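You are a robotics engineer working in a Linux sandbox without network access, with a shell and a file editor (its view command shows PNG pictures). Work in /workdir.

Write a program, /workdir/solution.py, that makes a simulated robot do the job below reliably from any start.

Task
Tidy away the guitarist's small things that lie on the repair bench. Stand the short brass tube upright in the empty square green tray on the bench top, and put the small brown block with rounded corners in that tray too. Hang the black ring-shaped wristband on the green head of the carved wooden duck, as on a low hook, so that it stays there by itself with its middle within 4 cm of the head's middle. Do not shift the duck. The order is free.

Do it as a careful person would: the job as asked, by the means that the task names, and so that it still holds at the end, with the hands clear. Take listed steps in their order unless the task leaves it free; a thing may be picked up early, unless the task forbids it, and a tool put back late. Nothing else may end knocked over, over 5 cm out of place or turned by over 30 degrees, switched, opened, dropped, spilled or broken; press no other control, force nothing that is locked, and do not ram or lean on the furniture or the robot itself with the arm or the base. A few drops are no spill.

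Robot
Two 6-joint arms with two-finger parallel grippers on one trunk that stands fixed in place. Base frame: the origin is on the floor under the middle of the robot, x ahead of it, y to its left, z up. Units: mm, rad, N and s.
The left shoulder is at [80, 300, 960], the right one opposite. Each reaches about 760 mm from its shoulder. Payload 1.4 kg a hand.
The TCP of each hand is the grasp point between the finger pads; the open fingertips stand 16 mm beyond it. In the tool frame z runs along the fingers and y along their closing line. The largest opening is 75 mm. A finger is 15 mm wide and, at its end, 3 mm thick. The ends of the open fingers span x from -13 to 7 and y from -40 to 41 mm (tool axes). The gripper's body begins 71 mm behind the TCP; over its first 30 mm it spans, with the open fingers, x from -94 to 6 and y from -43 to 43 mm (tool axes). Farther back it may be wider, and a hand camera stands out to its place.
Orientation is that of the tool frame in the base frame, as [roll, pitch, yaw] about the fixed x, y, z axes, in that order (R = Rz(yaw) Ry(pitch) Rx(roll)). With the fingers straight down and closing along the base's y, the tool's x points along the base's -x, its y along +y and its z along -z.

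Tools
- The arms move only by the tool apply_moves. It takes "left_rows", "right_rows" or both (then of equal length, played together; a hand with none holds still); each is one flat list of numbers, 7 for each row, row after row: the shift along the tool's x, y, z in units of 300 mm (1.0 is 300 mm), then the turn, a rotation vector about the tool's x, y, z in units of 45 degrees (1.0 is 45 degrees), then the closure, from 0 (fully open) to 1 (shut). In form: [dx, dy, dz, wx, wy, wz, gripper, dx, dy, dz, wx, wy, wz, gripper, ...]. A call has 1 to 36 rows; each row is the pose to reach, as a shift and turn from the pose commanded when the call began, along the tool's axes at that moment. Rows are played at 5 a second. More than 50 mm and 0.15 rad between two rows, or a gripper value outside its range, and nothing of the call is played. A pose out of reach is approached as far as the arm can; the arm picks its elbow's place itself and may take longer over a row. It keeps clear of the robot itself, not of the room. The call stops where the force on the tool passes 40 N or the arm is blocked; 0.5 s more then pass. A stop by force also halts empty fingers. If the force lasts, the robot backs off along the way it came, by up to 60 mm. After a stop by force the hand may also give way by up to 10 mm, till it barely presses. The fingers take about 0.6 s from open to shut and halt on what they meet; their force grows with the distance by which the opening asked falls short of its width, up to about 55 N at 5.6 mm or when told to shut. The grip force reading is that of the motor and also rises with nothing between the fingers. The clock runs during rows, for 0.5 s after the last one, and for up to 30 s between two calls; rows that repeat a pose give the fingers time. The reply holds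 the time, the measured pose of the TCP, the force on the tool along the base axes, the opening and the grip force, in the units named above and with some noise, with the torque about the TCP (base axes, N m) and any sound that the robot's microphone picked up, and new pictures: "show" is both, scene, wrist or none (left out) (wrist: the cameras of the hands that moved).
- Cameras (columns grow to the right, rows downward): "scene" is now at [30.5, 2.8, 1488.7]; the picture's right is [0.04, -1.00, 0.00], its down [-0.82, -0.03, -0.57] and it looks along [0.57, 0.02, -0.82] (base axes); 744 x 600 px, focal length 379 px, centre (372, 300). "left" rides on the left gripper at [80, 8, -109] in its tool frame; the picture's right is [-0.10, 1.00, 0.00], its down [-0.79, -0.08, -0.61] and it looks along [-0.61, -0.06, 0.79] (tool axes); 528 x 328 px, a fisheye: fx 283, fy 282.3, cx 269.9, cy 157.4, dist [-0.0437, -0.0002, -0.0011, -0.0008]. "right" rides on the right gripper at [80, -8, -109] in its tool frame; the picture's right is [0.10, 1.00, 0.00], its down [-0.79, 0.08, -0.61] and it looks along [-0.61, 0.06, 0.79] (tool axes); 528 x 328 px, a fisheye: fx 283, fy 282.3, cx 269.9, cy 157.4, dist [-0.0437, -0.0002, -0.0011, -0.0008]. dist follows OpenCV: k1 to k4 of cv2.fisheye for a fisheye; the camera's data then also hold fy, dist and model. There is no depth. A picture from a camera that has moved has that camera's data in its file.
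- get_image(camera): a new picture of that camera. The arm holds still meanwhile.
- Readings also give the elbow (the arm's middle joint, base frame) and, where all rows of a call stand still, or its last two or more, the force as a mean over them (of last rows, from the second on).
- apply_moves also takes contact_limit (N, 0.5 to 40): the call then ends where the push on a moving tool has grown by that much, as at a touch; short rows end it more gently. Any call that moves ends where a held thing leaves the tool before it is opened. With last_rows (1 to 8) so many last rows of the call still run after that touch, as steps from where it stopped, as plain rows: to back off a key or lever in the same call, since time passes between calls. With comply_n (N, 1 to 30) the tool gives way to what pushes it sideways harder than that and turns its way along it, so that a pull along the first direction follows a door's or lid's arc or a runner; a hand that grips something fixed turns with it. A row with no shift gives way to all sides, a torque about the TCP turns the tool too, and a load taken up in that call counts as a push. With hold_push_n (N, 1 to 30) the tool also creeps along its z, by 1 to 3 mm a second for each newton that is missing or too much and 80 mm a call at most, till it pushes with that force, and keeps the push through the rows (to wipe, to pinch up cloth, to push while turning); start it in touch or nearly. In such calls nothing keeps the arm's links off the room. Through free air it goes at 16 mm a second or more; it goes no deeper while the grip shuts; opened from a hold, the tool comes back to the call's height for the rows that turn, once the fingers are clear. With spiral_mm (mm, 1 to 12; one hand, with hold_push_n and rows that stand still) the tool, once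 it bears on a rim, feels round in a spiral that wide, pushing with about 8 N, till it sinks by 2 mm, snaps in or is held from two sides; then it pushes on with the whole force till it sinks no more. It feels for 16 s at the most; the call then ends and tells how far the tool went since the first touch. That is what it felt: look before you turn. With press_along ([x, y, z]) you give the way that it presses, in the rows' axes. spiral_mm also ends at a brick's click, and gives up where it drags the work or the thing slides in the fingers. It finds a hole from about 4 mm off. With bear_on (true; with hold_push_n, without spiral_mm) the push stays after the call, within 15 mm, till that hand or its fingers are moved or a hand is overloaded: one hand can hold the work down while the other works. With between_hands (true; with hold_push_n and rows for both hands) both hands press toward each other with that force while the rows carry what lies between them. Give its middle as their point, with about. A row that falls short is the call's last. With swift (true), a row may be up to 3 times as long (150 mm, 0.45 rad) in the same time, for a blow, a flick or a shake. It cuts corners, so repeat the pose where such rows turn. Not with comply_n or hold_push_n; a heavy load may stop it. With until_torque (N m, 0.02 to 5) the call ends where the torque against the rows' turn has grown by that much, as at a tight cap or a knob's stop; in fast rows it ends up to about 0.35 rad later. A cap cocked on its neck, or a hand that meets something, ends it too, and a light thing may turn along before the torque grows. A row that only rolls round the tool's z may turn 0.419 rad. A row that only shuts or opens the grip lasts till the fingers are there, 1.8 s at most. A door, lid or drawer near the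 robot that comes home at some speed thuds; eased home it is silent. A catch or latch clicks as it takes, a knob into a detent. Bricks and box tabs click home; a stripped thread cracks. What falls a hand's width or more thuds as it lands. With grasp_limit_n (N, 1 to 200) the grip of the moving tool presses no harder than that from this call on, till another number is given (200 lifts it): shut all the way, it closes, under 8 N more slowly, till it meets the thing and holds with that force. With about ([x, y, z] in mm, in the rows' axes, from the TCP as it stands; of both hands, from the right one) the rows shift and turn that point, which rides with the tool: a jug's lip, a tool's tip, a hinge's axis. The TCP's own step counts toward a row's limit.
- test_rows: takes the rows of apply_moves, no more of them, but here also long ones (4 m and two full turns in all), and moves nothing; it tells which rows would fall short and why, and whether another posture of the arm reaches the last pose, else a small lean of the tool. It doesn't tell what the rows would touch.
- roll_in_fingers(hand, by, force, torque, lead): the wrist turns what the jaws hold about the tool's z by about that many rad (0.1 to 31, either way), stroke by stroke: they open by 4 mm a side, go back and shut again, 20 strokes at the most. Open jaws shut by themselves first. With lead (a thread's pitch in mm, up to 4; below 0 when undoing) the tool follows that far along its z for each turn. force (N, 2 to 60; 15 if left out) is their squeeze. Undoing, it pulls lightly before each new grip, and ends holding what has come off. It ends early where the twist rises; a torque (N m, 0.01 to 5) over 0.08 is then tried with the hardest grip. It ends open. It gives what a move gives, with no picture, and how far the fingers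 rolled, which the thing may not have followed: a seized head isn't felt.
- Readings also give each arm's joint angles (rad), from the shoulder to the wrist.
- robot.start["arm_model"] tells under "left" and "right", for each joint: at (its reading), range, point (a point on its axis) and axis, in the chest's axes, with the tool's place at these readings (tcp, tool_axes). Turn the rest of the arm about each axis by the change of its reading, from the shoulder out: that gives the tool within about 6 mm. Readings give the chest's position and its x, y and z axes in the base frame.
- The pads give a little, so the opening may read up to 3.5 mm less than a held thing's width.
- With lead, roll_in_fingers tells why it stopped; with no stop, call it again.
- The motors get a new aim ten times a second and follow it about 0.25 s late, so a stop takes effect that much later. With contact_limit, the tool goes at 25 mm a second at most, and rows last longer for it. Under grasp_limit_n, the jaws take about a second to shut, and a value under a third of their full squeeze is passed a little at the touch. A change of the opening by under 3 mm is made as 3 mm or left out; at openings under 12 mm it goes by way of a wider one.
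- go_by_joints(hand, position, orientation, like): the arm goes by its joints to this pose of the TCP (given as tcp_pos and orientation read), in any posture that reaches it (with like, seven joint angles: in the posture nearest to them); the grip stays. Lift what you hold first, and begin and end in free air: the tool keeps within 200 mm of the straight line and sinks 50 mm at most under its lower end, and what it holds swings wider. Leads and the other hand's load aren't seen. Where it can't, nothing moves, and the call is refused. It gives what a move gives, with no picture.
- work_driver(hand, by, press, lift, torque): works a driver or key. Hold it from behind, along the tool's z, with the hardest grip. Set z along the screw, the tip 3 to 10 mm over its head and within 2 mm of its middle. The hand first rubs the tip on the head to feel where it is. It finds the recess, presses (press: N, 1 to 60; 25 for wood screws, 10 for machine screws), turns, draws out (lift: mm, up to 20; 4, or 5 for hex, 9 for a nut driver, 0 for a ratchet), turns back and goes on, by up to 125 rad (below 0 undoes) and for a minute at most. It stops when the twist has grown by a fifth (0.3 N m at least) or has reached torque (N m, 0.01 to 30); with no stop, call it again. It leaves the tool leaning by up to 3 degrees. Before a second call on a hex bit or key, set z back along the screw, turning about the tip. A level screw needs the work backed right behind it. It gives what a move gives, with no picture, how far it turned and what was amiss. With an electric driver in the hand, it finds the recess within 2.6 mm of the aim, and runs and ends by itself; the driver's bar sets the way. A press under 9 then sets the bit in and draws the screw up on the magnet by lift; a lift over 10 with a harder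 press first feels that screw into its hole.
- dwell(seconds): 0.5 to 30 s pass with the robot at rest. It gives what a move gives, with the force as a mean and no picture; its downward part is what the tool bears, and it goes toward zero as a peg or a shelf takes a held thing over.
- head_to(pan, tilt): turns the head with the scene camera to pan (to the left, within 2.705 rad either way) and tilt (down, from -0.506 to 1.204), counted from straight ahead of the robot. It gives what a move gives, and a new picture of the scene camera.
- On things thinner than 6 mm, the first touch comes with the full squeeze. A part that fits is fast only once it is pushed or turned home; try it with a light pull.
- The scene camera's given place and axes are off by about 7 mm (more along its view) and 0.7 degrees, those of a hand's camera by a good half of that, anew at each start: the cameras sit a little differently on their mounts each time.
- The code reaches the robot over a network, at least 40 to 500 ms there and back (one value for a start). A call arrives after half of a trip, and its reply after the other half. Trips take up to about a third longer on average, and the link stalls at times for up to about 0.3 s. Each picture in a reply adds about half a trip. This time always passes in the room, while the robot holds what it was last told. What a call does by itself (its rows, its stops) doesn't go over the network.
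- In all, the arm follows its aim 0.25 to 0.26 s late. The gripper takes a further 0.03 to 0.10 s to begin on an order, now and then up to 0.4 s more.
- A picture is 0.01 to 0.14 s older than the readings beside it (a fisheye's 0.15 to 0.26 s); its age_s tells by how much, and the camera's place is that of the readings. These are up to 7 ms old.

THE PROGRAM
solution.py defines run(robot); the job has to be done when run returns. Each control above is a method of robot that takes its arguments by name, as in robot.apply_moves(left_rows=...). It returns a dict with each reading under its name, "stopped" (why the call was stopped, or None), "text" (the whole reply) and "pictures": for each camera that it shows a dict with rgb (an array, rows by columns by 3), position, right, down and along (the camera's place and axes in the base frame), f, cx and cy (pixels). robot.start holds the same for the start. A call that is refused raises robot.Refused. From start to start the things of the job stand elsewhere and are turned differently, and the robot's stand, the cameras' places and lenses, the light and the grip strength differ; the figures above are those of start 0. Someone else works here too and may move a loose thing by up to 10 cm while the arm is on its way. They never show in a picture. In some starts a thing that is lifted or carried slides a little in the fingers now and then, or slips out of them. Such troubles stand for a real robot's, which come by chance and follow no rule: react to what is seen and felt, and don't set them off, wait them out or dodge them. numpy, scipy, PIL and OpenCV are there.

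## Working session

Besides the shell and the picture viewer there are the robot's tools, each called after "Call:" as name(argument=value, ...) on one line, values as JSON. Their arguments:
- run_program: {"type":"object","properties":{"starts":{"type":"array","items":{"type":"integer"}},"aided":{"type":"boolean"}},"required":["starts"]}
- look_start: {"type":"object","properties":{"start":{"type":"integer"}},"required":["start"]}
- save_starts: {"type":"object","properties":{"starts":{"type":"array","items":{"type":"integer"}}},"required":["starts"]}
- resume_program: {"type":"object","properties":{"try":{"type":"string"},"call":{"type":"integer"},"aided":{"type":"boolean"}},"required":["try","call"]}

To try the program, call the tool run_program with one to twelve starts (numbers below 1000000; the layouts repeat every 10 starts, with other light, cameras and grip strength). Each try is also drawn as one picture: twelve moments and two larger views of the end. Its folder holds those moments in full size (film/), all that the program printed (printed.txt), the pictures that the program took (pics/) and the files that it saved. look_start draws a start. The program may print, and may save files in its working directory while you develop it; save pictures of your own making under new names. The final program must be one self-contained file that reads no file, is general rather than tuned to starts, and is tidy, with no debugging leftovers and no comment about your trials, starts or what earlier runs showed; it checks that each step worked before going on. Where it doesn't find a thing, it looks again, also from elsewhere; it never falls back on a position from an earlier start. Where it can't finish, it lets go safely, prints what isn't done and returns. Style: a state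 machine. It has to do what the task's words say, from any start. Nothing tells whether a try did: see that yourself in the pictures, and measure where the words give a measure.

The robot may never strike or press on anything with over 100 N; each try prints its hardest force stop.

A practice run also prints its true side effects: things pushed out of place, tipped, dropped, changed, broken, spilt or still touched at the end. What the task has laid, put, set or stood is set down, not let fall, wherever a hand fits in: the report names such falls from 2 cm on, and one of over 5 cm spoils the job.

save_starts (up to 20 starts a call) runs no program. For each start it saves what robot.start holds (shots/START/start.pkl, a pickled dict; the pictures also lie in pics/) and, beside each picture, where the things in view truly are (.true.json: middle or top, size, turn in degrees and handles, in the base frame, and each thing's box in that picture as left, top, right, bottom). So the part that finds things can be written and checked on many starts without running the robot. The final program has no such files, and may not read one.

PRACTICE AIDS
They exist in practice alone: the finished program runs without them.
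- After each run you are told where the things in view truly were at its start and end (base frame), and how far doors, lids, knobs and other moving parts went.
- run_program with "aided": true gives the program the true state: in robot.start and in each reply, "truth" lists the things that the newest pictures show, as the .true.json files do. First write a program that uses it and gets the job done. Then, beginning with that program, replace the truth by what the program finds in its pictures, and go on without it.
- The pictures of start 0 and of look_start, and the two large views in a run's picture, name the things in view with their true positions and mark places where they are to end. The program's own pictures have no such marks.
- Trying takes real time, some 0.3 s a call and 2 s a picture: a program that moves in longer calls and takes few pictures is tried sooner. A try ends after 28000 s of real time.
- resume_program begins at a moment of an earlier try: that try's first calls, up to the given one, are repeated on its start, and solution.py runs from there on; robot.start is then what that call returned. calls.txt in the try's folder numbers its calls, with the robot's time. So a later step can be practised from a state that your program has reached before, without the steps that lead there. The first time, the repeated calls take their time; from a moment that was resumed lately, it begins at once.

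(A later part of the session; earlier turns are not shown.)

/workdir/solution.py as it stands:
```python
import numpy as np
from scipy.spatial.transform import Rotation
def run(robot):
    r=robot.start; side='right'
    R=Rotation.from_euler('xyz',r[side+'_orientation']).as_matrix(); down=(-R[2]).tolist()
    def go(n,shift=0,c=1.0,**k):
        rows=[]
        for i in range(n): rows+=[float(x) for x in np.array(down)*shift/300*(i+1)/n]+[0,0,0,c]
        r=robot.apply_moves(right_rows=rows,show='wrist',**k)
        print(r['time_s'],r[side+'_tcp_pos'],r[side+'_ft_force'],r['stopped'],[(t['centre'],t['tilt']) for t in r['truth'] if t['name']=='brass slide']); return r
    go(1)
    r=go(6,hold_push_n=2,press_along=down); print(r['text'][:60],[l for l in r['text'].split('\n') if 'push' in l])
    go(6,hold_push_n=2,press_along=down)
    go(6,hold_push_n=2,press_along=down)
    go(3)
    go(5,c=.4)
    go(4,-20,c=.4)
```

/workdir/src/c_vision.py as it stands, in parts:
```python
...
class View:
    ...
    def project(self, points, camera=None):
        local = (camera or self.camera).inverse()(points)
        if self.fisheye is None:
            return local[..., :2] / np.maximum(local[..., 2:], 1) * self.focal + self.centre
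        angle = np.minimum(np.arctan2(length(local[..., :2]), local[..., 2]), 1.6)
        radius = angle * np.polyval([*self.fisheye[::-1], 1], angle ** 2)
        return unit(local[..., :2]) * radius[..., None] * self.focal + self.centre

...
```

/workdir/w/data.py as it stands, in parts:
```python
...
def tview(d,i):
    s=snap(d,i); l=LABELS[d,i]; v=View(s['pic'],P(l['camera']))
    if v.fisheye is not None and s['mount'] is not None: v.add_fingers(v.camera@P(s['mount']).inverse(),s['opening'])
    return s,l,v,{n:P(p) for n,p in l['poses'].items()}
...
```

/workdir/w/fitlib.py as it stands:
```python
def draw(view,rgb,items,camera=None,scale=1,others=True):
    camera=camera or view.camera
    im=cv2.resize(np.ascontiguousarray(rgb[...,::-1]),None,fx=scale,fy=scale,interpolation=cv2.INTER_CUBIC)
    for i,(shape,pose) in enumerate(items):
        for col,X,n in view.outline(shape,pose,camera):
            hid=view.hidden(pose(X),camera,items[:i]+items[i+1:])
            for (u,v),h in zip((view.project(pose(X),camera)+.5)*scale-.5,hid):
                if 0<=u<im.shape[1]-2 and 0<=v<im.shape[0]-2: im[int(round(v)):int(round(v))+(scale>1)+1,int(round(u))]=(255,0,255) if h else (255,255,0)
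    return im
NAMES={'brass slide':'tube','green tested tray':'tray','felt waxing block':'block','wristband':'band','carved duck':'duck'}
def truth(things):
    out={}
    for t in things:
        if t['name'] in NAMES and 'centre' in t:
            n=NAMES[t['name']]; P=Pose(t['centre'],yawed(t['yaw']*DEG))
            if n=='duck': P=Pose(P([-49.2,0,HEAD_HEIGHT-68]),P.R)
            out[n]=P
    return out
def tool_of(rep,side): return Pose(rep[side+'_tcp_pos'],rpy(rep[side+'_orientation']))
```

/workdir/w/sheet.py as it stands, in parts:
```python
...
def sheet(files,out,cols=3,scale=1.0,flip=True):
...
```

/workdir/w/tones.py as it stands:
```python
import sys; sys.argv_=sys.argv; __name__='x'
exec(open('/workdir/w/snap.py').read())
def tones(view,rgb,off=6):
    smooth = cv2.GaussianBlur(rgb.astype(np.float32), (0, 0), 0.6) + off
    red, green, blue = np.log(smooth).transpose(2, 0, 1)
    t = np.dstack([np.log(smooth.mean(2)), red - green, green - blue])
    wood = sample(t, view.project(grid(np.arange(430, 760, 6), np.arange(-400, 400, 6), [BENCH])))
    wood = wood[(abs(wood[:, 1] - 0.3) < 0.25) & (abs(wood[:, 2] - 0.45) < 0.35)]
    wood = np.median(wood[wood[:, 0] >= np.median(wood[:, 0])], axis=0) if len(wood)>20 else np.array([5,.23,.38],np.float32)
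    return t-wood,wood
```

```bash
cd /workdir && cat src/f_*.py
```

```text
# ---------------------------------------------------------------- planning

class Plan:
    """Tool poses to go through, the fingers' opening at the last, and the thing they relate to."""

    def __init__(self, stations, opening, anchor, risk=0.0):
        self.stations, self.opening, self.anchor, self.risk = stations, opening, anchor, risk


def between(stations, steps):
    return [a.toward(b, i / steps) for a, b in zip(stations, stations[1:]) for i in range(steps)] + stations[-1:]


def levelled(axes, up):
    """The axes turned the shortest way that makes their direction `up` point up."""
    now = axes @ up
    return turn(unit(np.cross(now, UP)) * np.arccos(np.clip(now[2], -1, 1))) @ axes


def nearest_axis(axes, direction):
    both = np.r_[axes, -axes]
    return both[(both @ direction).argmax()]


def lies(name, pose):
    return name == "tube" and abs(pose.R[2, 2]) < 0.7


class Planner:
    """Tries many ways for a hand, and rates each by its nearness to things and joint limits."""

    def __init__(self, bench, arms):
        self.bench, self.arms = bench, arms

    def risks(self, arm, paths, opening, load=(), but=(), scale=6.0):
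        """One number for each path of tool poses; infinite where it is blocked or out of reach."""
        spare = arm.spare([pose for path in paths for pose in path]).reshape(len(paths), -1).min(1)
        risks, fit = np.full(len(paths), np.inf), np.flatnonzero(spare > 0.02)
        if len(fit):
            hand = np.concatenate([HAND_BODY] + [pose(FINGER_EDGES) for pose in finger_poses(opening)])
            cloud = np.r_[hand, np.reshape(load, (-1, 3))]
            clouds = np.array([[pose(cloud) for pose in paths[i]] for i in fit])
            room = self.bench.clearance(clouds, but).min(1)
            heights = clouds[:, :, :len(hand), 2].min(1) - BENCH
            body = heights[:, :len(HAND_BODY)].min(1)
            risk = np.exp(-room / scale) + 0.5 * np.exp(-body / 5) + 0.5 * np.exp(-spare[fit] / 0.08)
            risks[fit] = np.where((room > 1.5) & (body > 2) & (heights.min(1) > 0), risk, np.inf)
        return risks

    def rated(self, arm, plans, load=(), but=()):
        """The plans that can be done, the safest first."""
        for opening in {plan.opening for plan in plans}:
            group = [plan for plan in plans if plan.opening == opening]
            paths = [between(plan.stations, 2) for plan in group]
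            for plan, risk in zip(group, self.risks(arm, paths, opening, load, but)):
                plan.risk += risk
        return sorted((plan for plan in plans if plan.risk < np.inf), key=lambda plan: plan.risk)

    def route(self, arm, goal):
        """Two waypoints at the lowest height that is well clear of everything."""
        def raised(pose, height):
            rise = height - pose.p[2]
            return pose.shifted(rise * UP).turned(-0.15 * DEG * rise * yawed(arm.heading(pose.p))[:, 1])

        rises = np.arange(0, 190, 15)
        lowest = max(arm.tool.p[2], goal.p[2], BENCH + 70)
        routes = [[raised(arm.tool, lowest + rise), raised(goal, lowest + rise)] for rise in rises]
        load = arm.grip(SHAPES[arm.held].corners) if arm.held else ()
        risks = self.risks(arm, [between(route, 20) for route in routes], arm.opening, load, scale=12)
        if risks.min() == np.inf:
            raise Trouble(f"there is no free way for the {arm.side} hand")
        return routes[(risks + rises / 350).argmin()]

    def holds(self, arm, name):
        """Ways to take a thing: its kind, heading, the point between the pads and the width there."""
        pose = self.bench.poses[name]
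        headings = arm.heading(pose.p) + np.arange(-60, 61, 15) * DEG
        if name == "band":
            for heading in headings:
                for side in (-1, 1):
                    yield side, heading, pose.p + side * BAND_MIDDLE * yawed(heading)[:, 1], BAND_PINCH
        elif name == "tube" and not lies(name, pose):
            for heading in headings:
                yield 0, heading, pose.p + TUBE_HOLD * UP, 2 * TUBE_RADIUS
        else:
            for index, width in enumerate(np.ptp(SHAPES[name].corners, axis=0)):
                for side in (-1, 1) if abs(pose.R[2, index]) < 0.5 else ():
                    forward = side * unit(np.cross(pose.R[:, index], UP))
                    offset = TUBE_HOLD if name == "tube" and index < 2 else 0
                    yield (index, side), np.arctan2(forward[1], forward[0]), pose.p + offset * forward, width

    def picks(self, arm, name):
        """The safest pick for each kind of hold and each lean of the hand."""
        plans, pose = [], self.bench.poses[name]
        for kind, heading, point, width in self.holds(arm, name):
            for lean in range(-32 if lies(name, pose) else 0, 62, 4):
                axes = hand_axes(heading, lean * DEG)
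                tips = (point + FINGER_EDGES @ axes.T)[:, 2].min()
                back = -axes[:, 2] * [1, 1, 0]
                tool = Pose(point + max(0, self.bench.ground(pose.p) + 1.5 - tips) * (UP + 0.8 * back), axes)
                stations = [tool.shifted(70 * UP + 45 * back), tool.shifted(25 * UP), tool]
                aside = 0.1 * (1 - np.cos(heading - arm.heading(point)))
                for margin in (30, 14):
                    plans.append(Plan(stations, min(OPEN, width + margin), name, aside))
                    plans[-1].kind, plans[-1].width = (kind, lean), width
        return list({plan.kind: plan for plan in self.rated(arm, plans)[::-1]}.values())[::-1]

    def settings(self, arm, name, grip, up, spots, swings):
        """Tool poses that rest the held thing on the spots, with its direction `up` pointing up."""
        level = levelled(hand_axes(0, np.arctan2(-up[0], -up[2])), up)
        depth = (grip(SHAPES[name].corners) @ up).min()
        for spot in spots:
            for swing in swings:
                axes = yawed(arm.heading(spot) + swing * DEG) @ level
                yield Pose((spot - axes @ grip.p) * [1, 1, 0] + (self.bench.ground(spot) - depth) * UP, axes)

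    def into_tray(self, arm, name, grip, width):
        """The first thing goes to the far side, which leaves the near side to the second."""
        tray, plans = self.bench.poses["tray"], []
        first = not any(self.bench.done(other) for other in ("block", "tube"))
        up = nearest_axis(grip.R.T[2:] if name == "tube" else grip.R.T, USUAL_UP)
        spots = tray(grid(*[[-30, -17, 0, 17, 30]] * 2, [0]))
        for tool in self.settings(arm, name, grip, up, spots, (-30, -15, 0, 15, 30)):
            stations = [tool.shifted(rise * UP) for rise in (TRAY_HEIGHT + 25, 12, 0)]
            crowding = 0.006 * (40 - (tool(grip.p) - tray.p) @ ahead(tool)) if first else 0
            plans += [Plan(stations, min(OPEN, width + margin), "tray", crowding + 1 / margin) for margin in (20, 10)]
        return self.rated(arm, plans, grip(SHAPES[name].corners), [name])

    def onto_duck(self, arm, name, grip, width):
        """The band is lowered along its axis, its back first, till its front meets the bill."""
        plans = []
        upright = grip if grip.R[:, 2] @ USUAL_UP > 0 else grip @ Pose(np.zeros(3), turn([np.pi, 0, 0]))
        across = upright.R[1]
        for tilt in range(0, 27, 2):
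            slope = self.bench.poses["duck"] @ Pose([0.5, 0, 0], turn([0, tilt * DEG, 0]))
            for swing in range(-45, 46, 15):
                hand = Pose(np.zeros(3), yawed(swing * DEG - np.arctan2(-across[0], across[1]))) @ upright.inverse()
                stations = [slope @ hand.shifted([0, 2.5 * np.sign(hand.p[1]), height])
                            for height in (46, 30, 12, 5 - 0.45 * tilt)]
                plans.append(Plan(stations, BAND_PINCH + 9, "duck", 0.015 * (26 - tilt)))
        return self.rated(arm, plans, but=[name])

    def onto_bench(self, arm, name, grip, width):
        """A free place from which the arm nearest to the thing's destination can take it well."""
        destination = self.bench.poses.get(DESTINATION[name], arm.tool).p
        finisher = min(self.arms, key=lambda each: length(each.chain.points[0] - destination))
        up, plans = nearest_axis(grip.R.T, USUAL_UP), []
        spots = grid(range(465, 600, 40), range(-330, 340, 55), [BENCH])
        for tool in self.settings(arm, name, grip, up, spots, range(-90, 91, 30)):
            pose = tool @ grip
            spoke = (pose.p - finisher.chain.points[0]) * [1, 1, 0]
            awkward = ((length(spoke) - 420) / 200) ** 2 + lies(name, pose) * 2 * (unit(spoke) @ pose.R[:, 2]) ** 2
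            awkward += np.exp(-self.bench.clearance(pose.p[None] + 20 * UP, [name]) / 25)
            if self.bench.ground(pose.p) == BENCH:
                stations = [tool.shifted(rise * UP) for rise in (60, 12, 0)]
                plans.append(Plan(stations, min(OPEN, width + 16), None, awkward))
        return self.rated(arm, plans, grip(SHAPES[name].corners), [name])

    def places(self, arm, name, grip, width, direct):
        method = self.onto_bench if not direct else self.onto_duck if name == "band" else self.into_tray
        return method(arm, name, grip, width)

    def transfer(self, name, direct):
        """The pick that, with its best place, is the safest way to move a thing: risk, arm, pick."""
        best = np.inf, None, None
        for arm in self.arms:
            for pick in self.picks(arm, name):
                if pick.risk < best[0] - 0.1:
                    grip = pick.stations[-1].inverse() @ self.bench.poses[name]
                    for place in self.places(arm, name, grip, pick.width, direct)[:1]:
                        best = min(best, (pick.risk + place.risk, arm, pick), key=lambda each: each[0])
        return best
```

```bash
cd /workdir && cat src/g_*.py; cat w/log.py w/mk.sh
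```

```text
# ---------------------------------------------------------------- the job

GRIP_FORCE = 30
HEAD_POSES = ((0.0, 0.9), (0.3, 0.8), (-0.3, 0.8))
MOST_STEPS, MOST_SETBACKS = 160, 14
UNDONE = {"block": "the block is not in the tray", "tube": "the tube does not stand in the tray",
          "band": "the wristband does not hang on the duck's head"}


class Job:
    """The state machine. Each state is a method that returns the next one."""

    def __init__(self, robot):
        self.robot = robot
        self.arms = [Arm(robot, "right"), Arm(robot, "left")]
        self.bench = Bench()
        self.planner = Planner(self.bench, self.arms)
        self.arm, self.name, self.plan = self.arms[0], None, None
        self.trail, self.surveyed, self.giving_up = [], False, False

    def run(self):
        state, setbacks = self.survey, 0
        for step in range(MOST_STEPS):
            self.giving_up = step > MOST_STEPS - 15 or setbacks > MOST_SETBACKS
            try:
                state = state()
            except (Trouble, self.robot.Refused) as trouble:
                print(f"{state.__name__}: {trouble}")
                state, setbacks = self.recover, setbacks + 1
            if state is None or setbacks > MOST_SETBACKS + 4:
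                break
        undone = [text for name, text in UNDONE.items() if not self.bench.done(name)]
        print("Not done: " + "; ".join(undone) if undone else "Done.")

    # ---- states

    def survey(self):
        """Looks over the bench with the head, and with the hands for what that does not show."""
        free = [arm for arm in self.arms if not arm.held]
        for arm in free:
            self.park(arm)
        for pan, tilt in HEAD_POSES:
            picture = self.robot.head_to(pan=pan, tilt=tilt)["pictures"]["scene"]
            self.bench.update(View(picture, camera_pose(picture)), np.repeat([6, 0.6 * DEG], 3),
                              () if self.arm.held else SHAPES)
            if not self.bench.lost:
                break
        if self.arm.held:
            return self.carry
        for arm, swing in [(arm, swing) for swing in (25, 0) for arm in free]:
            if self.bench.lost:
                self.overlook(arm, swing)
                self.park(arm)
        self.surveyed = True
        return self.choose

    def choose(self):
        """Decides on the next thing and the hand for it; a detour by the bench is the last resort."""
        names = [name for name, destination in DESTINATION.items() if not self.giving_up
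                 and not self.bench.done(name) and not self.bench.lost & {name, destination}]
        if not self.surveyed and (self.bench.lost or not names):
            return self.survey
        for direct in (True, False):
            options = []
            for name in names:
                risk, arm, pick = self.planner.transfer(name, direct)
                options += [(risk + 0.15 * len(options), name, arm, pick)] if pick else []
                if risk < 0.8:
                    break
            if options:
                _, self.name, self.arm, self.plan = min(options, key=lambda each: each[0])
                return self.approach
        return None if self.surveyed else self.survey

    def approach(self):
        for arm in self.arms:
            if arm is not self.arm:
                self.park(arm)
        if self.arm.mount is None:
            self.overlook(self.arm, 25)
            return self.choose
        self.surveyed = False
        self.arm.set_opening(self.plan.opening)
        return self.grasp if self.follow(self.plan.stations) else self.choose

    def grasp(self):
        arm, width = self.arm, self.plan.width
        arm.set_opening(0, grasp_limit_n=GRIP_FORCE)
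        if not max(1.5, width - 6) < arm.opening < width + 6:
            raise Trouble(f"the fingers closed to {arm.opening:.0f} mm on the {self.name}")
        arm.grip = arm.tool.inverse() @ self.bench.poses.pop(self.name)
        arm.grip.p[1] = np.sign(arm.grip.p[1]) * BAND_MIDDLE if self.name == "band" else 0
        arm.held, arm.held_width, self.trail = self.name, arm.opening, []
        return self.lift

    def lift(self):
        self.arm.settle(self.arm.tool.shifted(30 * UP), 6)
        self.look(self.arm)
        return self.carry

    def carry(self):
        """Takes the held thing to its destination or, failing that, to a free place."""
        arm = self.arm
        direct = not self.giving_up and DESTINATION[arm.held] not in self.bench.lost
        load = arm, arm.held, arm.grip, arm.held_width
        plans = (direct and self.planner.places(*load, True)) or self.planner.places(*load, False)
        if not plans:
            raise Trouble(f"there is no place for the {arm.held}")
        self.plan = plans[0]
        return self.release if self.follow(self.plan.stations) else self.carry

    def release(self):
        arm, name = self.arm, self.arm.held
        pose = arm.tool @ arm.grip
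        if self.plan.anchor != "duck":
            pose.R = levelled(pose.R, nearest_axis(np.eye(3), pose.R[2]))
            pose.p[2] += self.bench.ground(pose.p) - pose(SHAPES[name].corners)[:, 2].min()
        self.bench.poses[name], arm.held = pose, None
        arm.set_opening(self.plan.opening)
        self.withdraw()
        self.look(arm, name)
        return self.choose

    def recover(self):
        """Takes the hand back into free air, and looks at the bench anew."""
        arm = self.arm
        if arm.slipped:
            self.bench.lost.add(arm.held)
            arm.held = None
        if not arm.held and arm.closure == 1:
            arm.set_opening(arm.opening + 14)
        self.withdraw()
        return self.survey

    # ---- steps that the states share

    def look(self, arm, wanted=None):
        """Measures the held thing, the things on the bench and the hand's true pose."""
        view = View(arm.picture(), arm.tool @ arm.mount)
        view.add_fingers(arm.tool, arm.opening)
        if arm.held:
            self.measure_grip(arm, view)
        shown = self.bench.update(view, np.repeat([3, 0.5 * DEG], 3), [wanted])
        arm.slack = arm.reading.inverse() @ view.camera @ arm.mount.inverse()
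        return wanted is None or wanted in shown

    def measure_grip(self, arm, view):
        """Follows the held thing, which may slide and turn between the pads."""
        shape, spread = SHAPES[arm.held], np.array([4, 1.5, 4, 0.05, 0.15, 0.05])
        others = [(each, arm.tool.inverse() @ pose) for each, pose in self.bench.placed(self.bench.lost)]
        _, (best,) = view.fit(arm.mount, [(shape, arm.grip, spread)], TRACKING, others=others)
        for x, z, angle in grid([-8, 8], [-8, 8], [-0.5, 0, 0.5]) if best.quality < SURE else ():
            slid = Pose([x, 0, z], turn([0, angle, 0])) @ arm.grip
            _, (match,) = view.fit(arm.mount, [(shape, slid, spread)], TRACKING, others=others)
            if match.quality > best.quality + 0.1 and match.visible > 0.25:
                best = match
        if best.quality > SEEN and best.visible > 0.25:
            arm.grip = best.pose
        view.screens += [(solid, arm.mount.inverse() @ arm.grip) for solid in shape.solids]

    def overlook(self, arm, swing):
        """Looks over the bench from above. The first such look calibrates camera and arm."""
        heading = -arm.outward * swing * DEG
        position = (arm.chain.points[0] + 370 * yawed(heading)[:, 0]) * [1, 1, 0] + (BENCH + 205) * UP
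        arm.set_opening(OPEN)
        self.travel(arm, Pose(position, hand_axes(heading, 28 * DEG)))
        if arm.mount is not None:
            self.look(arm)
            return
        picture = arm.picture()
        view = View(picture, camera_pose(picture))
        view.camera, _ = view.fit(view.camera, [(OPEN_TIPS, arm.tool, np.zeros(6))], (20,) + TRACKING,
                                  np.repeat([4, 0.3 * DEG], 3))
        mount = arm.tool.inverse() @ view.camera
        view.add_fingers(arm.tool, arm.opening)
        view.aim(self.bench.placed(self.bench.lost))
        if len(self.bench.update(view, np.repeat([10, 2 * DEG], 3))) < 2:
            raise Trouble(f"the {arm.side} hand's camera does not show the things")
        arm.mount, arm.slack = mount, arm.reading.inverse() @ view.camera @ mount.inverse()

    def travel(self, arm, goal):
        up, over = self.planner.route(arm, goal)
        arm.settle(up, 7)
        arm.move(over)
        arm.settle(goal, 7)

    def park(self, arm):
        goal = Pose([300, arm.outward * 400, BENCH + 190], hand_axes(arm.outward * 22 * DEG, 20 * DEG))
        if arm.tool.gap(goal)[0] > 30:
            self.travel(arm, goal)

    def follow(self, stations):
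        """Goes through the stations with a look at each. They follow small changes of the anchor
        and the grip; after a large one the hand withdraws, and the answer is False."""
        arm, anchor = self.arm, self.plan.anchor

        def frames():
            return self.bench.poses.get(anchor, ORIGIN), arm.grip if arm.held else ORIGIN

        def goal(station):
            (anchor_then, grip_then), (anchor_now, grip_now) = planned, frames()
            return anchor_now @ anchor_then.inverse() @ station @ grip_then @ grip_now.inverse()

        planned = frames()
        self.travel(arm, stations[0])
        for station in stations:
            touching = station is stations[-1] and arm.held
            for _ in range(3):
                if station is not stations[0]:
                    arm.settle(goal(station).shifted(-UP if touching else 0), 1.5, 4 if touching else 7)
                if not self.look(arm, anchor):
                    raise Trouble(f"the {anchor} is not where it was")
                distance, angle = station.gap(goal(station))
                if distance > 12 or angle > 8 * DEG:
                    self.withdraw()
                    return False
                if station is stations[0] or arm.tool.gap(goal(station))[0] < 3.5:
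                    break
            self.trail.append(arm.tool)
        return True

    def withdraw(self):
        """Goes back the way that the hand came."""
        trail, self.trail = self.trail, []
        for pose in trail[::-1]:
            if pose.p[2] > self.arm.tool.p[2] + 20:
                self.arm.settle(pose, 4.5)


def run(robot):
    Job(robot).run()
# development logging wrapper
import pickle,time,traceback
np.set_printoptions(precision=1,suppress=True,linewidth=200)
LIMIT=520
LOG=open('log.txt','w'); SNAP=[]; LAST={'t':0,'truth':[]}
def say(*a): print(f"{LAST['t']:5.0f}",*a,file=LOG,flush=True)
class Spy:
    def __init__(s,r): s._r=r; s.start=r.start; s.Refused=r.Refused; s.n=0
    def __getattr__(s,k):
        f=getattr(s._r,k)
        def g(**kw):
            rep=f(**kw); s.n+=1; LAST['t']=rep.get('time_s',0); LAST['n']=s.n; LAST['rep']=rep
            if rep.get('pictures'): LAST['truth']=rep.get('truth',[]); LAST['pic']=list(rep['pictures'].values())[0]
            if rep.get('stopped'): say('STOP',rep['stopped'])
            for l in rep['text'].split('\n'):
                if 'sound' in l or 'heard' in l: say('SOUND',l)
            return rep
        return g
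def flat(p): return None if p is None else (p.p.copy(),p.R.copy())
def tru(n):
    for t in LAST['truth']:
        if NAMES.get(t['name'])==n and 'centre' in t: return t
_upd=Bench.update; _align=Bench.align; _mg=Job.measure_grip
def align(s,*a):
    m=_align(s,*a); LAST['m']=m; return m
def upd(s,view,spread,wanted=()):
    j=LAST['job']; a=j.arm; c0=view.camera; t0=time.process_time()
    SNAP.append(dict(pic=LAST['pic'],camera=flat(c0),spread=spread,wanted=list(wanted),poses={n:flat(p) for n,p in s.poses.items()},lost=set(s.lost),opening=a.opening,mount=flat(a.mount),tool=flat(a.tool),held=a.held,grip=flat(a.grip),truth=LAST['truth'],call=LAST['n']))
    r=_upd(s,view,spread,wanted); T=truth(LAST['truth']); SNAP[-1].update(after={n:flat(p) for n,p in s.poses.items()},camera_after=flat(view.camera))
    w=[n for n in wanted if n in s.poses][:1] if len(wanted)==1 else []
    say(f"  look#{len(SNAP)-1} c{LAST['n']}",'scene' if view.fisheye is None else f'd{view.camera.p-c0.p} {length(turn_vector(view.camera.R@c0.R.T))/DEG:.1f}',
        ' '.join(f"{n}:{m.quality:.2f}/{m.visible:.1f}" for n,m in LAST['m'].items() if m.visible>.15),'LOST '+','.join(s.lost) if s.lost else '',
        *[f'{n}@{s.poses[n].p}'+(f' e{s.poses[n].p-T[n].p}' if n in T else '') for n in w],f'{time.process_time()-t0:.1f}s'); return r
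def mg(s,arm,view):
    g=arm.grip; _mg(s,arm,view); m=view.trace(SHAPES[arm.held],arm.grip,arm.mount,[(e,arm.tool.inverse()@p) for e,p in s.bench.placed()],2)[1]; W=arm.tool@arm.grip; t=tru(arm.held)
    say('    grip',arm.grip.p,'d',arm.grip.p-g.p,turn_vector(arm.grip.R@g.R.T)/DEG,'SAME' if g is arm.grip else '',f'q{m.quality:.2f}/{m.visible:.1f} w{arm.opening} at',W.p,f'tilt{np.arccos(min(1,abs(W.R[2,2])))/DEG:.0f}',(t['centre'],t['tilt']) if t else '')
Bench.update=upd; Bench.align=align; Job.measure_grip=mg
def wrap(name):
    f=getattr(Job,name)
    def g(s):
        if LAST['t']>LIMIT: say('CUT'); return None
        t0=time.process_time(); say(name.upper(),f"c{LAST.get('n')}")
        try: r=f(s)
        except Exception as e: say('  TROUBLE',repr(e)); raise
        p=s.plan
        if name in('choose','carry') and p and r:
            t=p.stations[-1]; say(f'  plan {s.name} {s.arm.side} {p.anchor} risk {p.risk:.2f} open {p.opening:.0f} at',t.p,f'lean {np.arctan2(t.R[:,2]@ahead(t),-t.R[2,2])/DEG:.0f} head {np.arctan2(*ahead(t)[1::-1])/DEG:.0f} {time.process_time()-t0:.1f}s', 'err' if name=='carry' else '', s.arm.tool.p-t.p if name=='carry' else '')
        return r
    g.__name__=name; setattr(Job,name,g)
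for _n in ('survey','choose','approach','grasp','lift','carry','release','recover'): wrap(_n)
def run(robot):
    job=Job(Spy(robot)); LAST['job']=job
    try: job.run()
    finally:
        say('END',{n:job.bench.done(n) for n in DESTINATION},[(n,tru(n)['centre'],tru(n)['tilt']) for n in SHAPES if tru(n)]); pickle.dump(SNAP,open('snap.pkl','wb'))
#!/bin/bash
cd /workdir; cat src/[a-z]_*.py w/fitlib.py "$@" > solution.py
```

```bash
cd /workdir && cat w/fitlib.py w/dev.py w/data.py w/ev3.py w/snap.py w/p1.py w/replay.py; ls runs
```

```text
def draw(view,rgb,items,camera=None,scale=1,others=True):
    camera=camera or view.camera
    im=cv2.resize(np.ascontiguousarray(rgb[...,::-1]),None,fx=scale,fy=scale,interpolation=cv2.INTER_CUBIC)
    for i,(shape,pose) in enumerate(items):
        for col,X,n in view.outline(shape,pose,camera):
            hid=view.hidden(pose(X),camera,items[:i]+items[i+1:])
            for (u,v),h in zip((view.project(pose(X),camera)+.5)*scale-.5,hid):
                if 0<=u<im.shape[1]-2 and 0<=v<im.shape[0]-2: im[int(round(v)):int(round(v))+(scale>1)+1,int(round(u))]=(255,0,255) if h else (255,255,0)
    return im
NAMES={'brass slide':'tube','green tested tray':'tray','felt waxing block':'block','wristband':'band','carved duck':'duck'}
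def truth(things):
    out={}
    for t in things:
        if t['name'] in NAMES and 'centre' in t:
            n=NAMES[t['name']]; P=Pose(t['centre'],yawed(t['yaw']*DEG))
            if n=='duck': P=Pose(P([-49.2,0,HEAD_HEIGHT-68]),P.R)
            out[n]=P
    return out
def tool_of(rep,side): return Pose(rep[side+'_tcp_pos'],rpy(rep[side+'_orientation']))
import pickle,json,sys,time,glob
for _f in sorted(glob.glob('/workdir/src/[a-z]_*.py'))+['/workdir/w/fitlib.py']: exec(compile(open(_f).read(),_f,'exec'))
np.set_printoptions(precision=1,suppress=True,linewidth=170)
def rpy(o): return Rotation.from_euler('xyz',o).as_matrix()
__name__='x'; exec(open('/workdir/w/tones.py').read())
LABELS=pickle.load(open('/workdir/w/labels.pkl','rb')); _S={}
def snap(d,i):
    if d not in _S: _S[d]=load('/workdir/'+d)
    return _S[d][i]
def tview(d,i):
    s=snap(d,i); l=LABELS[d,i]; v=View(s['pic'],P(l['camera']))
    if v.fisheye is not None and s['mount'] is not None: v.add_fingers(v.camera@P(s['mount']).inverse(),s['opening'])
    return s,l,v,{n:P(p) for n,p in l['poses'].items()}
def cases(pat=''):
    for (d,i),l in LABELS.items():
        if l and pat in d: yield (d,i)+tview(d,i)
def hold(s,v):
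    if s['held'] and v.fisheye is not None: v.screens+=[(so,P(s['mount']).inverse()@P(s['grip'])) for so in SHAPES[s['held']].solids]
# search: scene + overlook views; true quality, error, best false quality; band hypothesised on bare duck
exec(open('/workdir/w/data.py').read())
from multiprocessing import Pool
def one(key):
    s,l,v,T=tview(*key); out=[]
    if s['held'] or (v.fisheye is not None and v.camera.p[2]<1070): return out
    T={n:p for n,p in T.items()}
    if v.fisheye is not None and s['mount'] is None: return out
    if v.fisheye is None and key[1]>0 and key[1]%3: return out
    for n,p in T.items():
        b=Bench(); b.poses={m:q for m,q in T.items() if m!=n}; b.lost={m for m in SHAPES if m not in b.poses}
        vis=v.trace(SHAPES[n],p,v.camera,b.placed(),2)[1].visible
        if unit(v.camera.p-p.p*[1,1,0]-BENCH*UP)[2]<.47: vis=0
        t0=time.process_time(); m=b.search(v,n); t=time.process_time()-t0
        g=b.guesses; b.guesses=lambda v,n:[[x for x in G if length(x.p-p.p)>45] for G in g(v,n)]
        f=b.search(v,n)
        if f.pose is not None and length(f.pose.p-p.p)<30: f.quality=0
        e=99 if m.pose is None else length(m.pose.p-p.p); up=0 if m.pose is None else np.arccos(np.clip(m.pose.R[:,2]@p.R[:,2],-1,1))/DEG
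        out.append((n+('_hung' if n=='band' and p.p[2]>900 else '')+('/scene' if v.fisheye is None else '/wrist'),key,vis,m.quality,e,up,f.quality,t,None if f.pose is None else f.pose.p,v.likeness(SHAPES[n],p,b.placed()),0 if f.pose is None else v.likeness(SHAPES[n],f.pose,b.placed())))
    return out
sys.modules['x']=sys.modules['__main__']
with Pool(2) as pool: R=sum(pool.map(one,[k for k,l in LABELS.items() if l and (len(sys.argv)<2 or sys.argv[1] in k[0])],1),[])
np.set_printoptions(precision=2)
for tag in sorted({r[0] for r in R}):
    X=np.array([r[2:8] for r in R if r[0]==tag]); Y=X[X[:,0]>.4]
    print(f'{tag:16}{len(Y):4} q',np.percentile(Y[:,1],[0,10,50]),'err',np.percentile(Y[:,2],[50,90,100]).round(1),'up',Y[:,3].max().round(),'false',np.percentile(X[:,4],[50,90,100]),'like',np.percentile([r[9] for r in R if r[0]==tag and r[2]>.4],[0,10,50]),'f',np.max([r[10] for r in R if r[0]==tag and r[6]>.35]+[0]).round(2))
for r in R:
    if r[6]>.42: print('FALSE',r[0],r[1][0][-10:],r[1][1],f'{r[6]:.2f} {r[10]:.2f}',r[8].round())
    if r[2]>.4 and (r[4]>6 or r[3]<.5 or r[5]>20): print('MISS',r[0],r[1][0][-10:],r[1][1],np.array(r[2:6]))
# usage: python3 w/snap.py RUNDIR cols scale idx[:crop-on-name] ...   (overlay of poses after the look)
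exec(open('/workdir/w/dev.py').read())
def P(t): return None if t is None else Pose(*t)
def load(d): return pickle.load(open(d+'/snap.pkl','rb'))
def mkview(s,after=False):
    v=View(s['pic'],P(s['camera_after'] if after else s['camera']))
    if v.fisheye is not None:
        if after and s['mount'] is not None: tool=v.camera@P(s['mount']).inverse()
        else: tool=P(s['tool'])
        if s['mount'] is not None: v.add_fingers(tool,s['opening'])
    return v
def render(s,scale=1,crop=None,size=(130,100),overlay=True,colour=None):
    v=mkview(s,True); items=[(SHAPES[n],P(p)) for n,p in s['after'].items()]
    if s['held'] and v.fisheye is not None: items.append((SHAPES[s['held']],v.camera@P(s['mount']).inverse()@P(s['grip'])))
    rgb=s['pic']['rgb']
    if colour: rgb=np.repeat((v.colours[colour]*255).astype(np.uint8)[...,None],3,2)
    im=draw(v,rgb,items if overlay else [],scale=scale)
    if crop:
        T=truth(s['truth'])
        c=v.project((T[crop] if crop in T else P(s['after'][crop])).p)*scale
        w,h=size[0]*scale,size[1]*scale
        im=cv2.getRectSubPix(im,(int(w),int(h)),(float(round(c[0])),float(round(c[1]))))
    elif v.fisheye is None: im=cv2.resize(im[int(110*scale):int(438*scale),int(108*scale):int(636*scale)],(int(528*scale),int(328*scale)))
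    if v.fisheye is not None: im=im[::-1,::-1].copy()
    return im
def sheet(ims,cols,out='/workdir/w/sheet.png'):
    ims=[cv2.resize(i,ims[0].shape[1::-1]) for i in ims]
    while len(ims)%cols: ims.append(np.zeros_like(ims[0]))
    cv2.imwrite(out,np.vstack([np.hstack(ims[i:i+cols]) for i in range(0,len(ims),cols)]))
if __name__=='__main__':
    S=load(sys.argv[1]); cols=int(sys.argv[2]); sc=float(sys.argv[3]); ims=[]
    for a in sys.argv[4:]:
        f=a.split(':')+['','']; i=int(f[0])
        im=render(S[i],sc,f[1] or None,overlay=f[2]=='' ,colour=f[2] if f[2] not in ('','-') else None)
        cv2.putText(im,a,(4,14),0,0.5,(255,255,255),1); ims.append(im)
    sheet(ims,cols)
exec(open('w/dev.py').read())
class R: pass
for s in range(10):
    r=R(); r.start=pickle.load(open(f'shots/{s}/start.pkl','rb')); job=Job(r)
    log=pickle.load(open(f'runs/004_start{s if s>4 else s+10}/log.pkl','rb')); T=truth([l[4] for l in log if l[0]=='head'][0]['truth'])
    job.bench.poses=T; job.bench.lost=set(); line=''
    for n in DESTINATION:
        t0=time.time(); risk,arm,p=job.planner.transfer(n,True)
        if p is None: line+=f'{n} NONE | '; continue
        t=p.stations[-1]; g=t.inverse()@T[n]; pl=job.planner.places(arm,n,g,p.width,True)[0]; P=pl.stations[-1]@g; L=T[DESTINATION[n]].inverse()@P
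        line+=f'{n} {arm.side[0]} {p.risk:.2f}+{pl.risk:.2f} {p.kind} h{np.arctan2(*ahead(t)[1::-1])/DEG:.0f} o{p.opening:.0f}/{pl.opening:.0f} {L.p[:2].round()} t{np.arccos(min(1,L.R[2,2]))/DEG:.0f} {time.time()-t0:.1f}s| '; T[n]=P
    print(s,line)
# re-runs Bench.update on logged snapshots with the current code
import sys; __name__='x'
exec(open('/workdir/w/snap.py').read())
_al=Bench.align; LM={}
def _align(s,*a):
    m=_al(s,*a); LM['m']=m; return m
Bench.align=_align
def replay(s):
    v=mkview(s); b=Bench(); b.poses={n:P(p) for n,p in s['poses'].items()}; b.lost=set(s['lost'])
    if s['held'] and v.fisheye is not None: v.screens+=[(so,P(s['mount']).inverse()@P(s['grip'])) for so in SHAPES[s['held']].solids]
    shown=b.update(v,s['spread'],s['wanted']); return v,b,shown,LM['m']
002_start0
003_start0
004_start10
004_start11
004_start12
004_start13
004_start14
004_start5
004_start6
004_start7
004_start8
004_start9
005_start10
006_start10
007_start12
008_start12
009_start12
009_start14
010_start12
011_start0
012_start20
012_start21
012_start22
012_start23
012_start24
012_start25
012_start26
012_start27
012_start28
012_start29
013_start0
```

View /workdir/start0/pics/000_scene.png

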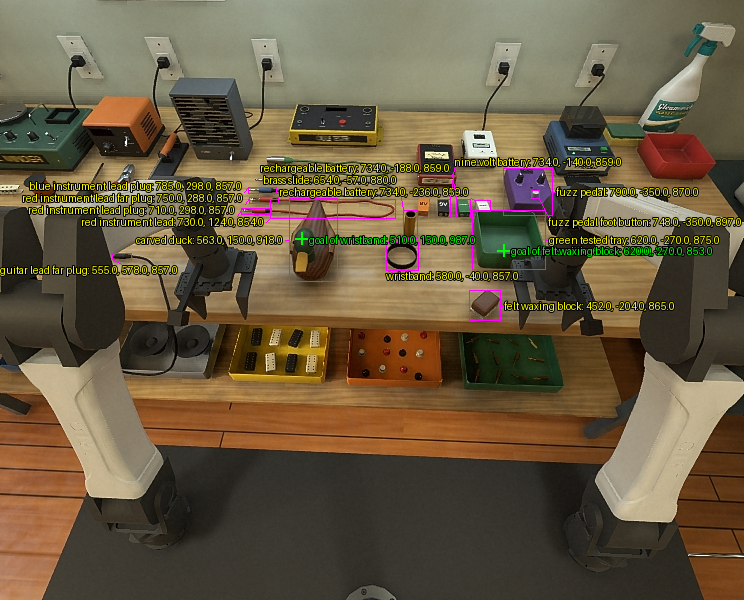

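```bash
cd /workdir && sed -i 's/    X=np.array(\[r\[2:8\] for r in R if r\[0\]==tag\]); Y=X\[X\[:,0\]>.4\]/    X=np.array([r[2:8] for r in R if r[0]==tag]); Y=X[X[:,0]>.4]\n    if not len(Y): print(tag,"none visible; false",X[:,4].max()); continue/' w/ev3.py && time python3 w/ev3.py
```

```text
band/scene        23 q [0.53 0.59 0.67] err [0.3 0.5 0.7] up 0.0 false [0.27 0.28 0.32] like [0.79 0.84 0.88] f 0
band_hung/scene   12 q [0.71 0.71 0.72] err [0.6 1.4 1.4] up 2.0 false [0.06 0.22 0.28] like [0.56 0.58 0.59] f 0
band_hung/wrist    6 q [0.62 0.62 0.66] err [0.1 0.9 1.3] up 1.0 false [0.34 0.41 0.41] like [0.72 0.74 0.78] f 0.97
block/scene       35 q [0.48 0.85 0.87] err [ 0.4  0.9 10.3] up 180.0 false [0.53 0.61 0.62] like [0.53 0.64 0.71] f 0.92
block/wrist        2 q [0.87 0.87 0.88] err [0.2 0.3 0.3] up 0.0 false [0.39 0.45 0.49] like [0.61 0.63 0.73] f 0.52
duck/scene        35 q [0.62 0.67 0.71] err [0.6 1.  1.2] up 0.0 false [0.   0.   0.44] like [1.49 1.56 1.58] f 1.04
duck/wrist         6 q [0.67 0.69 0.72] err [0.2 0.3 0.3] up 0.0 false [0.21 0.27 0.28] like [0.85 1.05 1.31] f 0
tray/scene        35 q [0.86 0.89 0.91] err [0.5 0.7 1.5] up 0.0 false [0.   0.   0.32] like [0.74 0.79 0.81] f 0
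tray/wrist none visible; false 0.22199149318116596
tube/scene        35 q [0.7  0.7  0.77] err [0.5 1.1 1.2] up 0.0 false [0.46 0.51 0.55] like [0.39 0.45 0.5 ] f 0.83
tube/wrist none visible; false 0.26464469009100783
FALSE tube/scene 011_start0 0 0.52 0.73 [376. 194. 862.]
FALSE block/scene 011_start0 0 0.42 0.03 [719. 167. 875.]
MISS block/scene 011_start0 0 [  1.     0.9    4.55 180.  ]
FALSE block/scene 011_start0 36 0.47 0.05 [703. 163. 875.]
MISS block/scene 011_start0 36 [ 0.9   0.48 10.29 90.  ]
FALSE tube/scene 12_start20 0 0.47 0.51 [366. -75. 862.]
FALSE block/scene 12_start20 0 0.48 -0.05 [703. 167. 875.]
FALSE tube/scene 12_start21 0 0.46 0.42 [358. 201. 862.]
FALSE tube/scene 12_start21 24 0.46 0.81 [372.  55. 862.]
FALSE block/scene 12_start21 24 0.62 0.91 [696. 216. 875.]
FALSE tube/scene 12_start21 27 0.49 0.51 [355. 278. 862.]
FALSE block/scene 12_start21 27 0.62 0.92 [696. 216. 875.]
FALSE tube/scene 12_start21 30 0.49 0.52 [355. 278. 862.]
FALSE block/scene 12_start21 30 0.61 0.92 [696. 216. 875.]
FALSE tube/scene 12_start22 0 0.44 0.47 [357. 177. 862.]
FALSE block/scene 12_start22 0 0.49 0.38 [726. 332. 875.]
FALSE tube/scene 12_start23 0 0.45 0.56 [358. 304. 862.]
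FALSE block/scene 12_start23 0 0.48 -0.01 [716. 272. 875.]
FALSE duck/scene 12_start23 0 0.44 1.04 [608. -66. 965.]
FALSE tube/scene 12_start23 30 0.48 0.56 [359. 302. 862.]
FALSE block/scene 12_start23 30 0.60 0.75 [652. 199. 875.]
MISS block/scene 12_start23 30 [ 0.64  0.63 10.06 90.  ]
FALSE tube/scene 12_start24 0 0.44 0.50 [355. 276. 862.]
FALSE block/scene 12_start24 0 0.52 0.07 [707. 219. 875.]
FALSE tube/scene 12_start24 3 0.46 0.44 [355. 275. 862.]
FALSE block/scene 12_start24 3 0.52 0.05 [707. 218. 875.]
FALSE tube/scene 12_start24 9 0.47 0.47 [355. 276. 862.]
FALSE block/scene 12_start24 9 0.53 0.10 [707. 218. 875.]
FALSE tube/scene 12_start24 15 0.45 0.50 [355. 276. 862.]
FALSE block/scene 12_start24 15 0.52 0.06 [707. 219. 875.]
FALSE tube/scene 12_start24 21 0.46 0.41 [355. 275. 862.]
FALSE block/scene 12_start24 21 0.53 0.09 [707. 218. 875.]
FALSE tube/scene 12_start24 27 0.43 0.77 [366. -48. 862.]
FALSE block/scene 12_start24 27 0.53 0.05 [707. 218. 875.]
FALSE block/scene 12_start25 0 0.45 0.35 [787. -40. 875.]
FALSE tube/scene 12_start26 0 0.48 0.83 [372. -54. 862.]
FALSE block/scene 12_start26 0 0.54 0.12 [704. 219. 875.]
FALSE block/scene 12_start27 0 0.50 0.35 [775. -49. 875.]
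FALSE block/wrist 12_start27 24 0.49 0.37 [ 767. -106.  875.]
FALSE block/scene 12_start27 42 0.50 0.32 [776. -48. 875.]
FALSE tube/scene 12_start28 0 0.50 0.52 [355. 295. 862.]
FALSE block/scene 12_start28 0 0.54 0.38 [702. 272. 875.]
FALSE tube/scene 12_start28 21 0.49 0.55 [356. 293. 862.]
FALSE block/scene 12_start28 21 0.54 -0.01 [695. 268. 875.]
FALSE tube/scene 12_start28 24 0.55 0.54 [355. 294. 862.]
FALSE block/scene 12_start28 24 0.61 0.67 [694. 266. 875.]
FALSE tube/scene 12_start28 27 0.48 0.66 [367. -26. 862.]
FALSE block/scene 12_start28 27 0.55 0.49 [701. 272. 875.]
FALSE tube/scene 12_start28 30 0.51 0.51 [356. 293. 862.]
FALSE block/scene 12_start28 30 0.55 0.12 [696. 269. 875.]
FALSE tube/scene 12_start28 33 0.51 0.54 [355. 294. 862.]
FALSE block/scene 12_start28 33 0.55 0.19 [696. 268. 875.]
FALSE tube/scene 12_start28 36 0.52 0.62 [367. -26. 862.]
FALSE block/scene 12_start28 36 0.56 0.45 [699. 262. 875.]
FALSE tube/scene 12_start29 0 0.42 0.80 [375. 108. 862.]
FALSE block/scene 12_start29 0 0.49 0.37 [702. 218. 875.]
FALSE tube/scene 12_start29 12 0.44 0.66 [368. -53. 862.]
FALSE block/scene 12_start29 12 0.53 0.86 [695. 216. 875.]
FALSE tube/scene 12_start29 15 0.43 0.72 [364. -58. 862.]
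FALSE block/scene 12_start29 15 0.57 -0.03 [699. 211. 875.]
FALSE tube/scene 12_start29 18 0.43 0.68 [375. 106. 862.]
FALSE block/scene 12_start29 18 0.55 0.03 [699. 211. 875.]
FALSE tube/scene 12_start29 21 0.43 0.70 [375. 106. 862.]
FALSE block/scene 12_start29 21 0.53 0.87 [694. 216. 875.]
FALSE block/scene 12_start29 24 0.48 0.02 [703. 220. 875.]
FALSE tube/scene 12_start29 27 0.42 0.75 [374. 186. 862.]
FALSE block/scene 12_start29 27 0.50 -0.03 [718. 221. 875.]
FALSE block/scene 12_start29 51 0.52 0.87 [694. 217. 875.]
real	2m6.482s
user	4m3.458s
sys	0m6.270s
```

```bash
cd /workdir && cat > w/t10.py <<'E'
exec(open('/workdir/w/data.py').read())
ims=[]
for d,i in [('runs/012_start21',24),('runs/012_start23',30),('runs/012_start28',24),('runs/012_start29',12),('runs/012_start24',0),('runs/012_start22',0)]:
    s,l,v,T=tview(d,i); sc=6
    im=cv2.resize(np.ascontiguousarray(s['pic']['rgb'][...,::-1]),None,fx=sc,fy=sc,interpolation=cv2.INTER_CUBIC)
    px=(v.project(T['duck'](BODY_SKIN))+.5)*sc-.5
    cv2.polylines(im,[cv2.convexHull(px.astype(np.int32))],True,(255,255,0),1)
    c=(v.project(T['duck']([60,0,-60]))+.5)*sc
    ims.append(cv2.getRectSubPix(im,(500,640),tuple(map(float,c))))
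sheet(ims,3)
E
python3 w/t10.py
```

```text
(no output)
```

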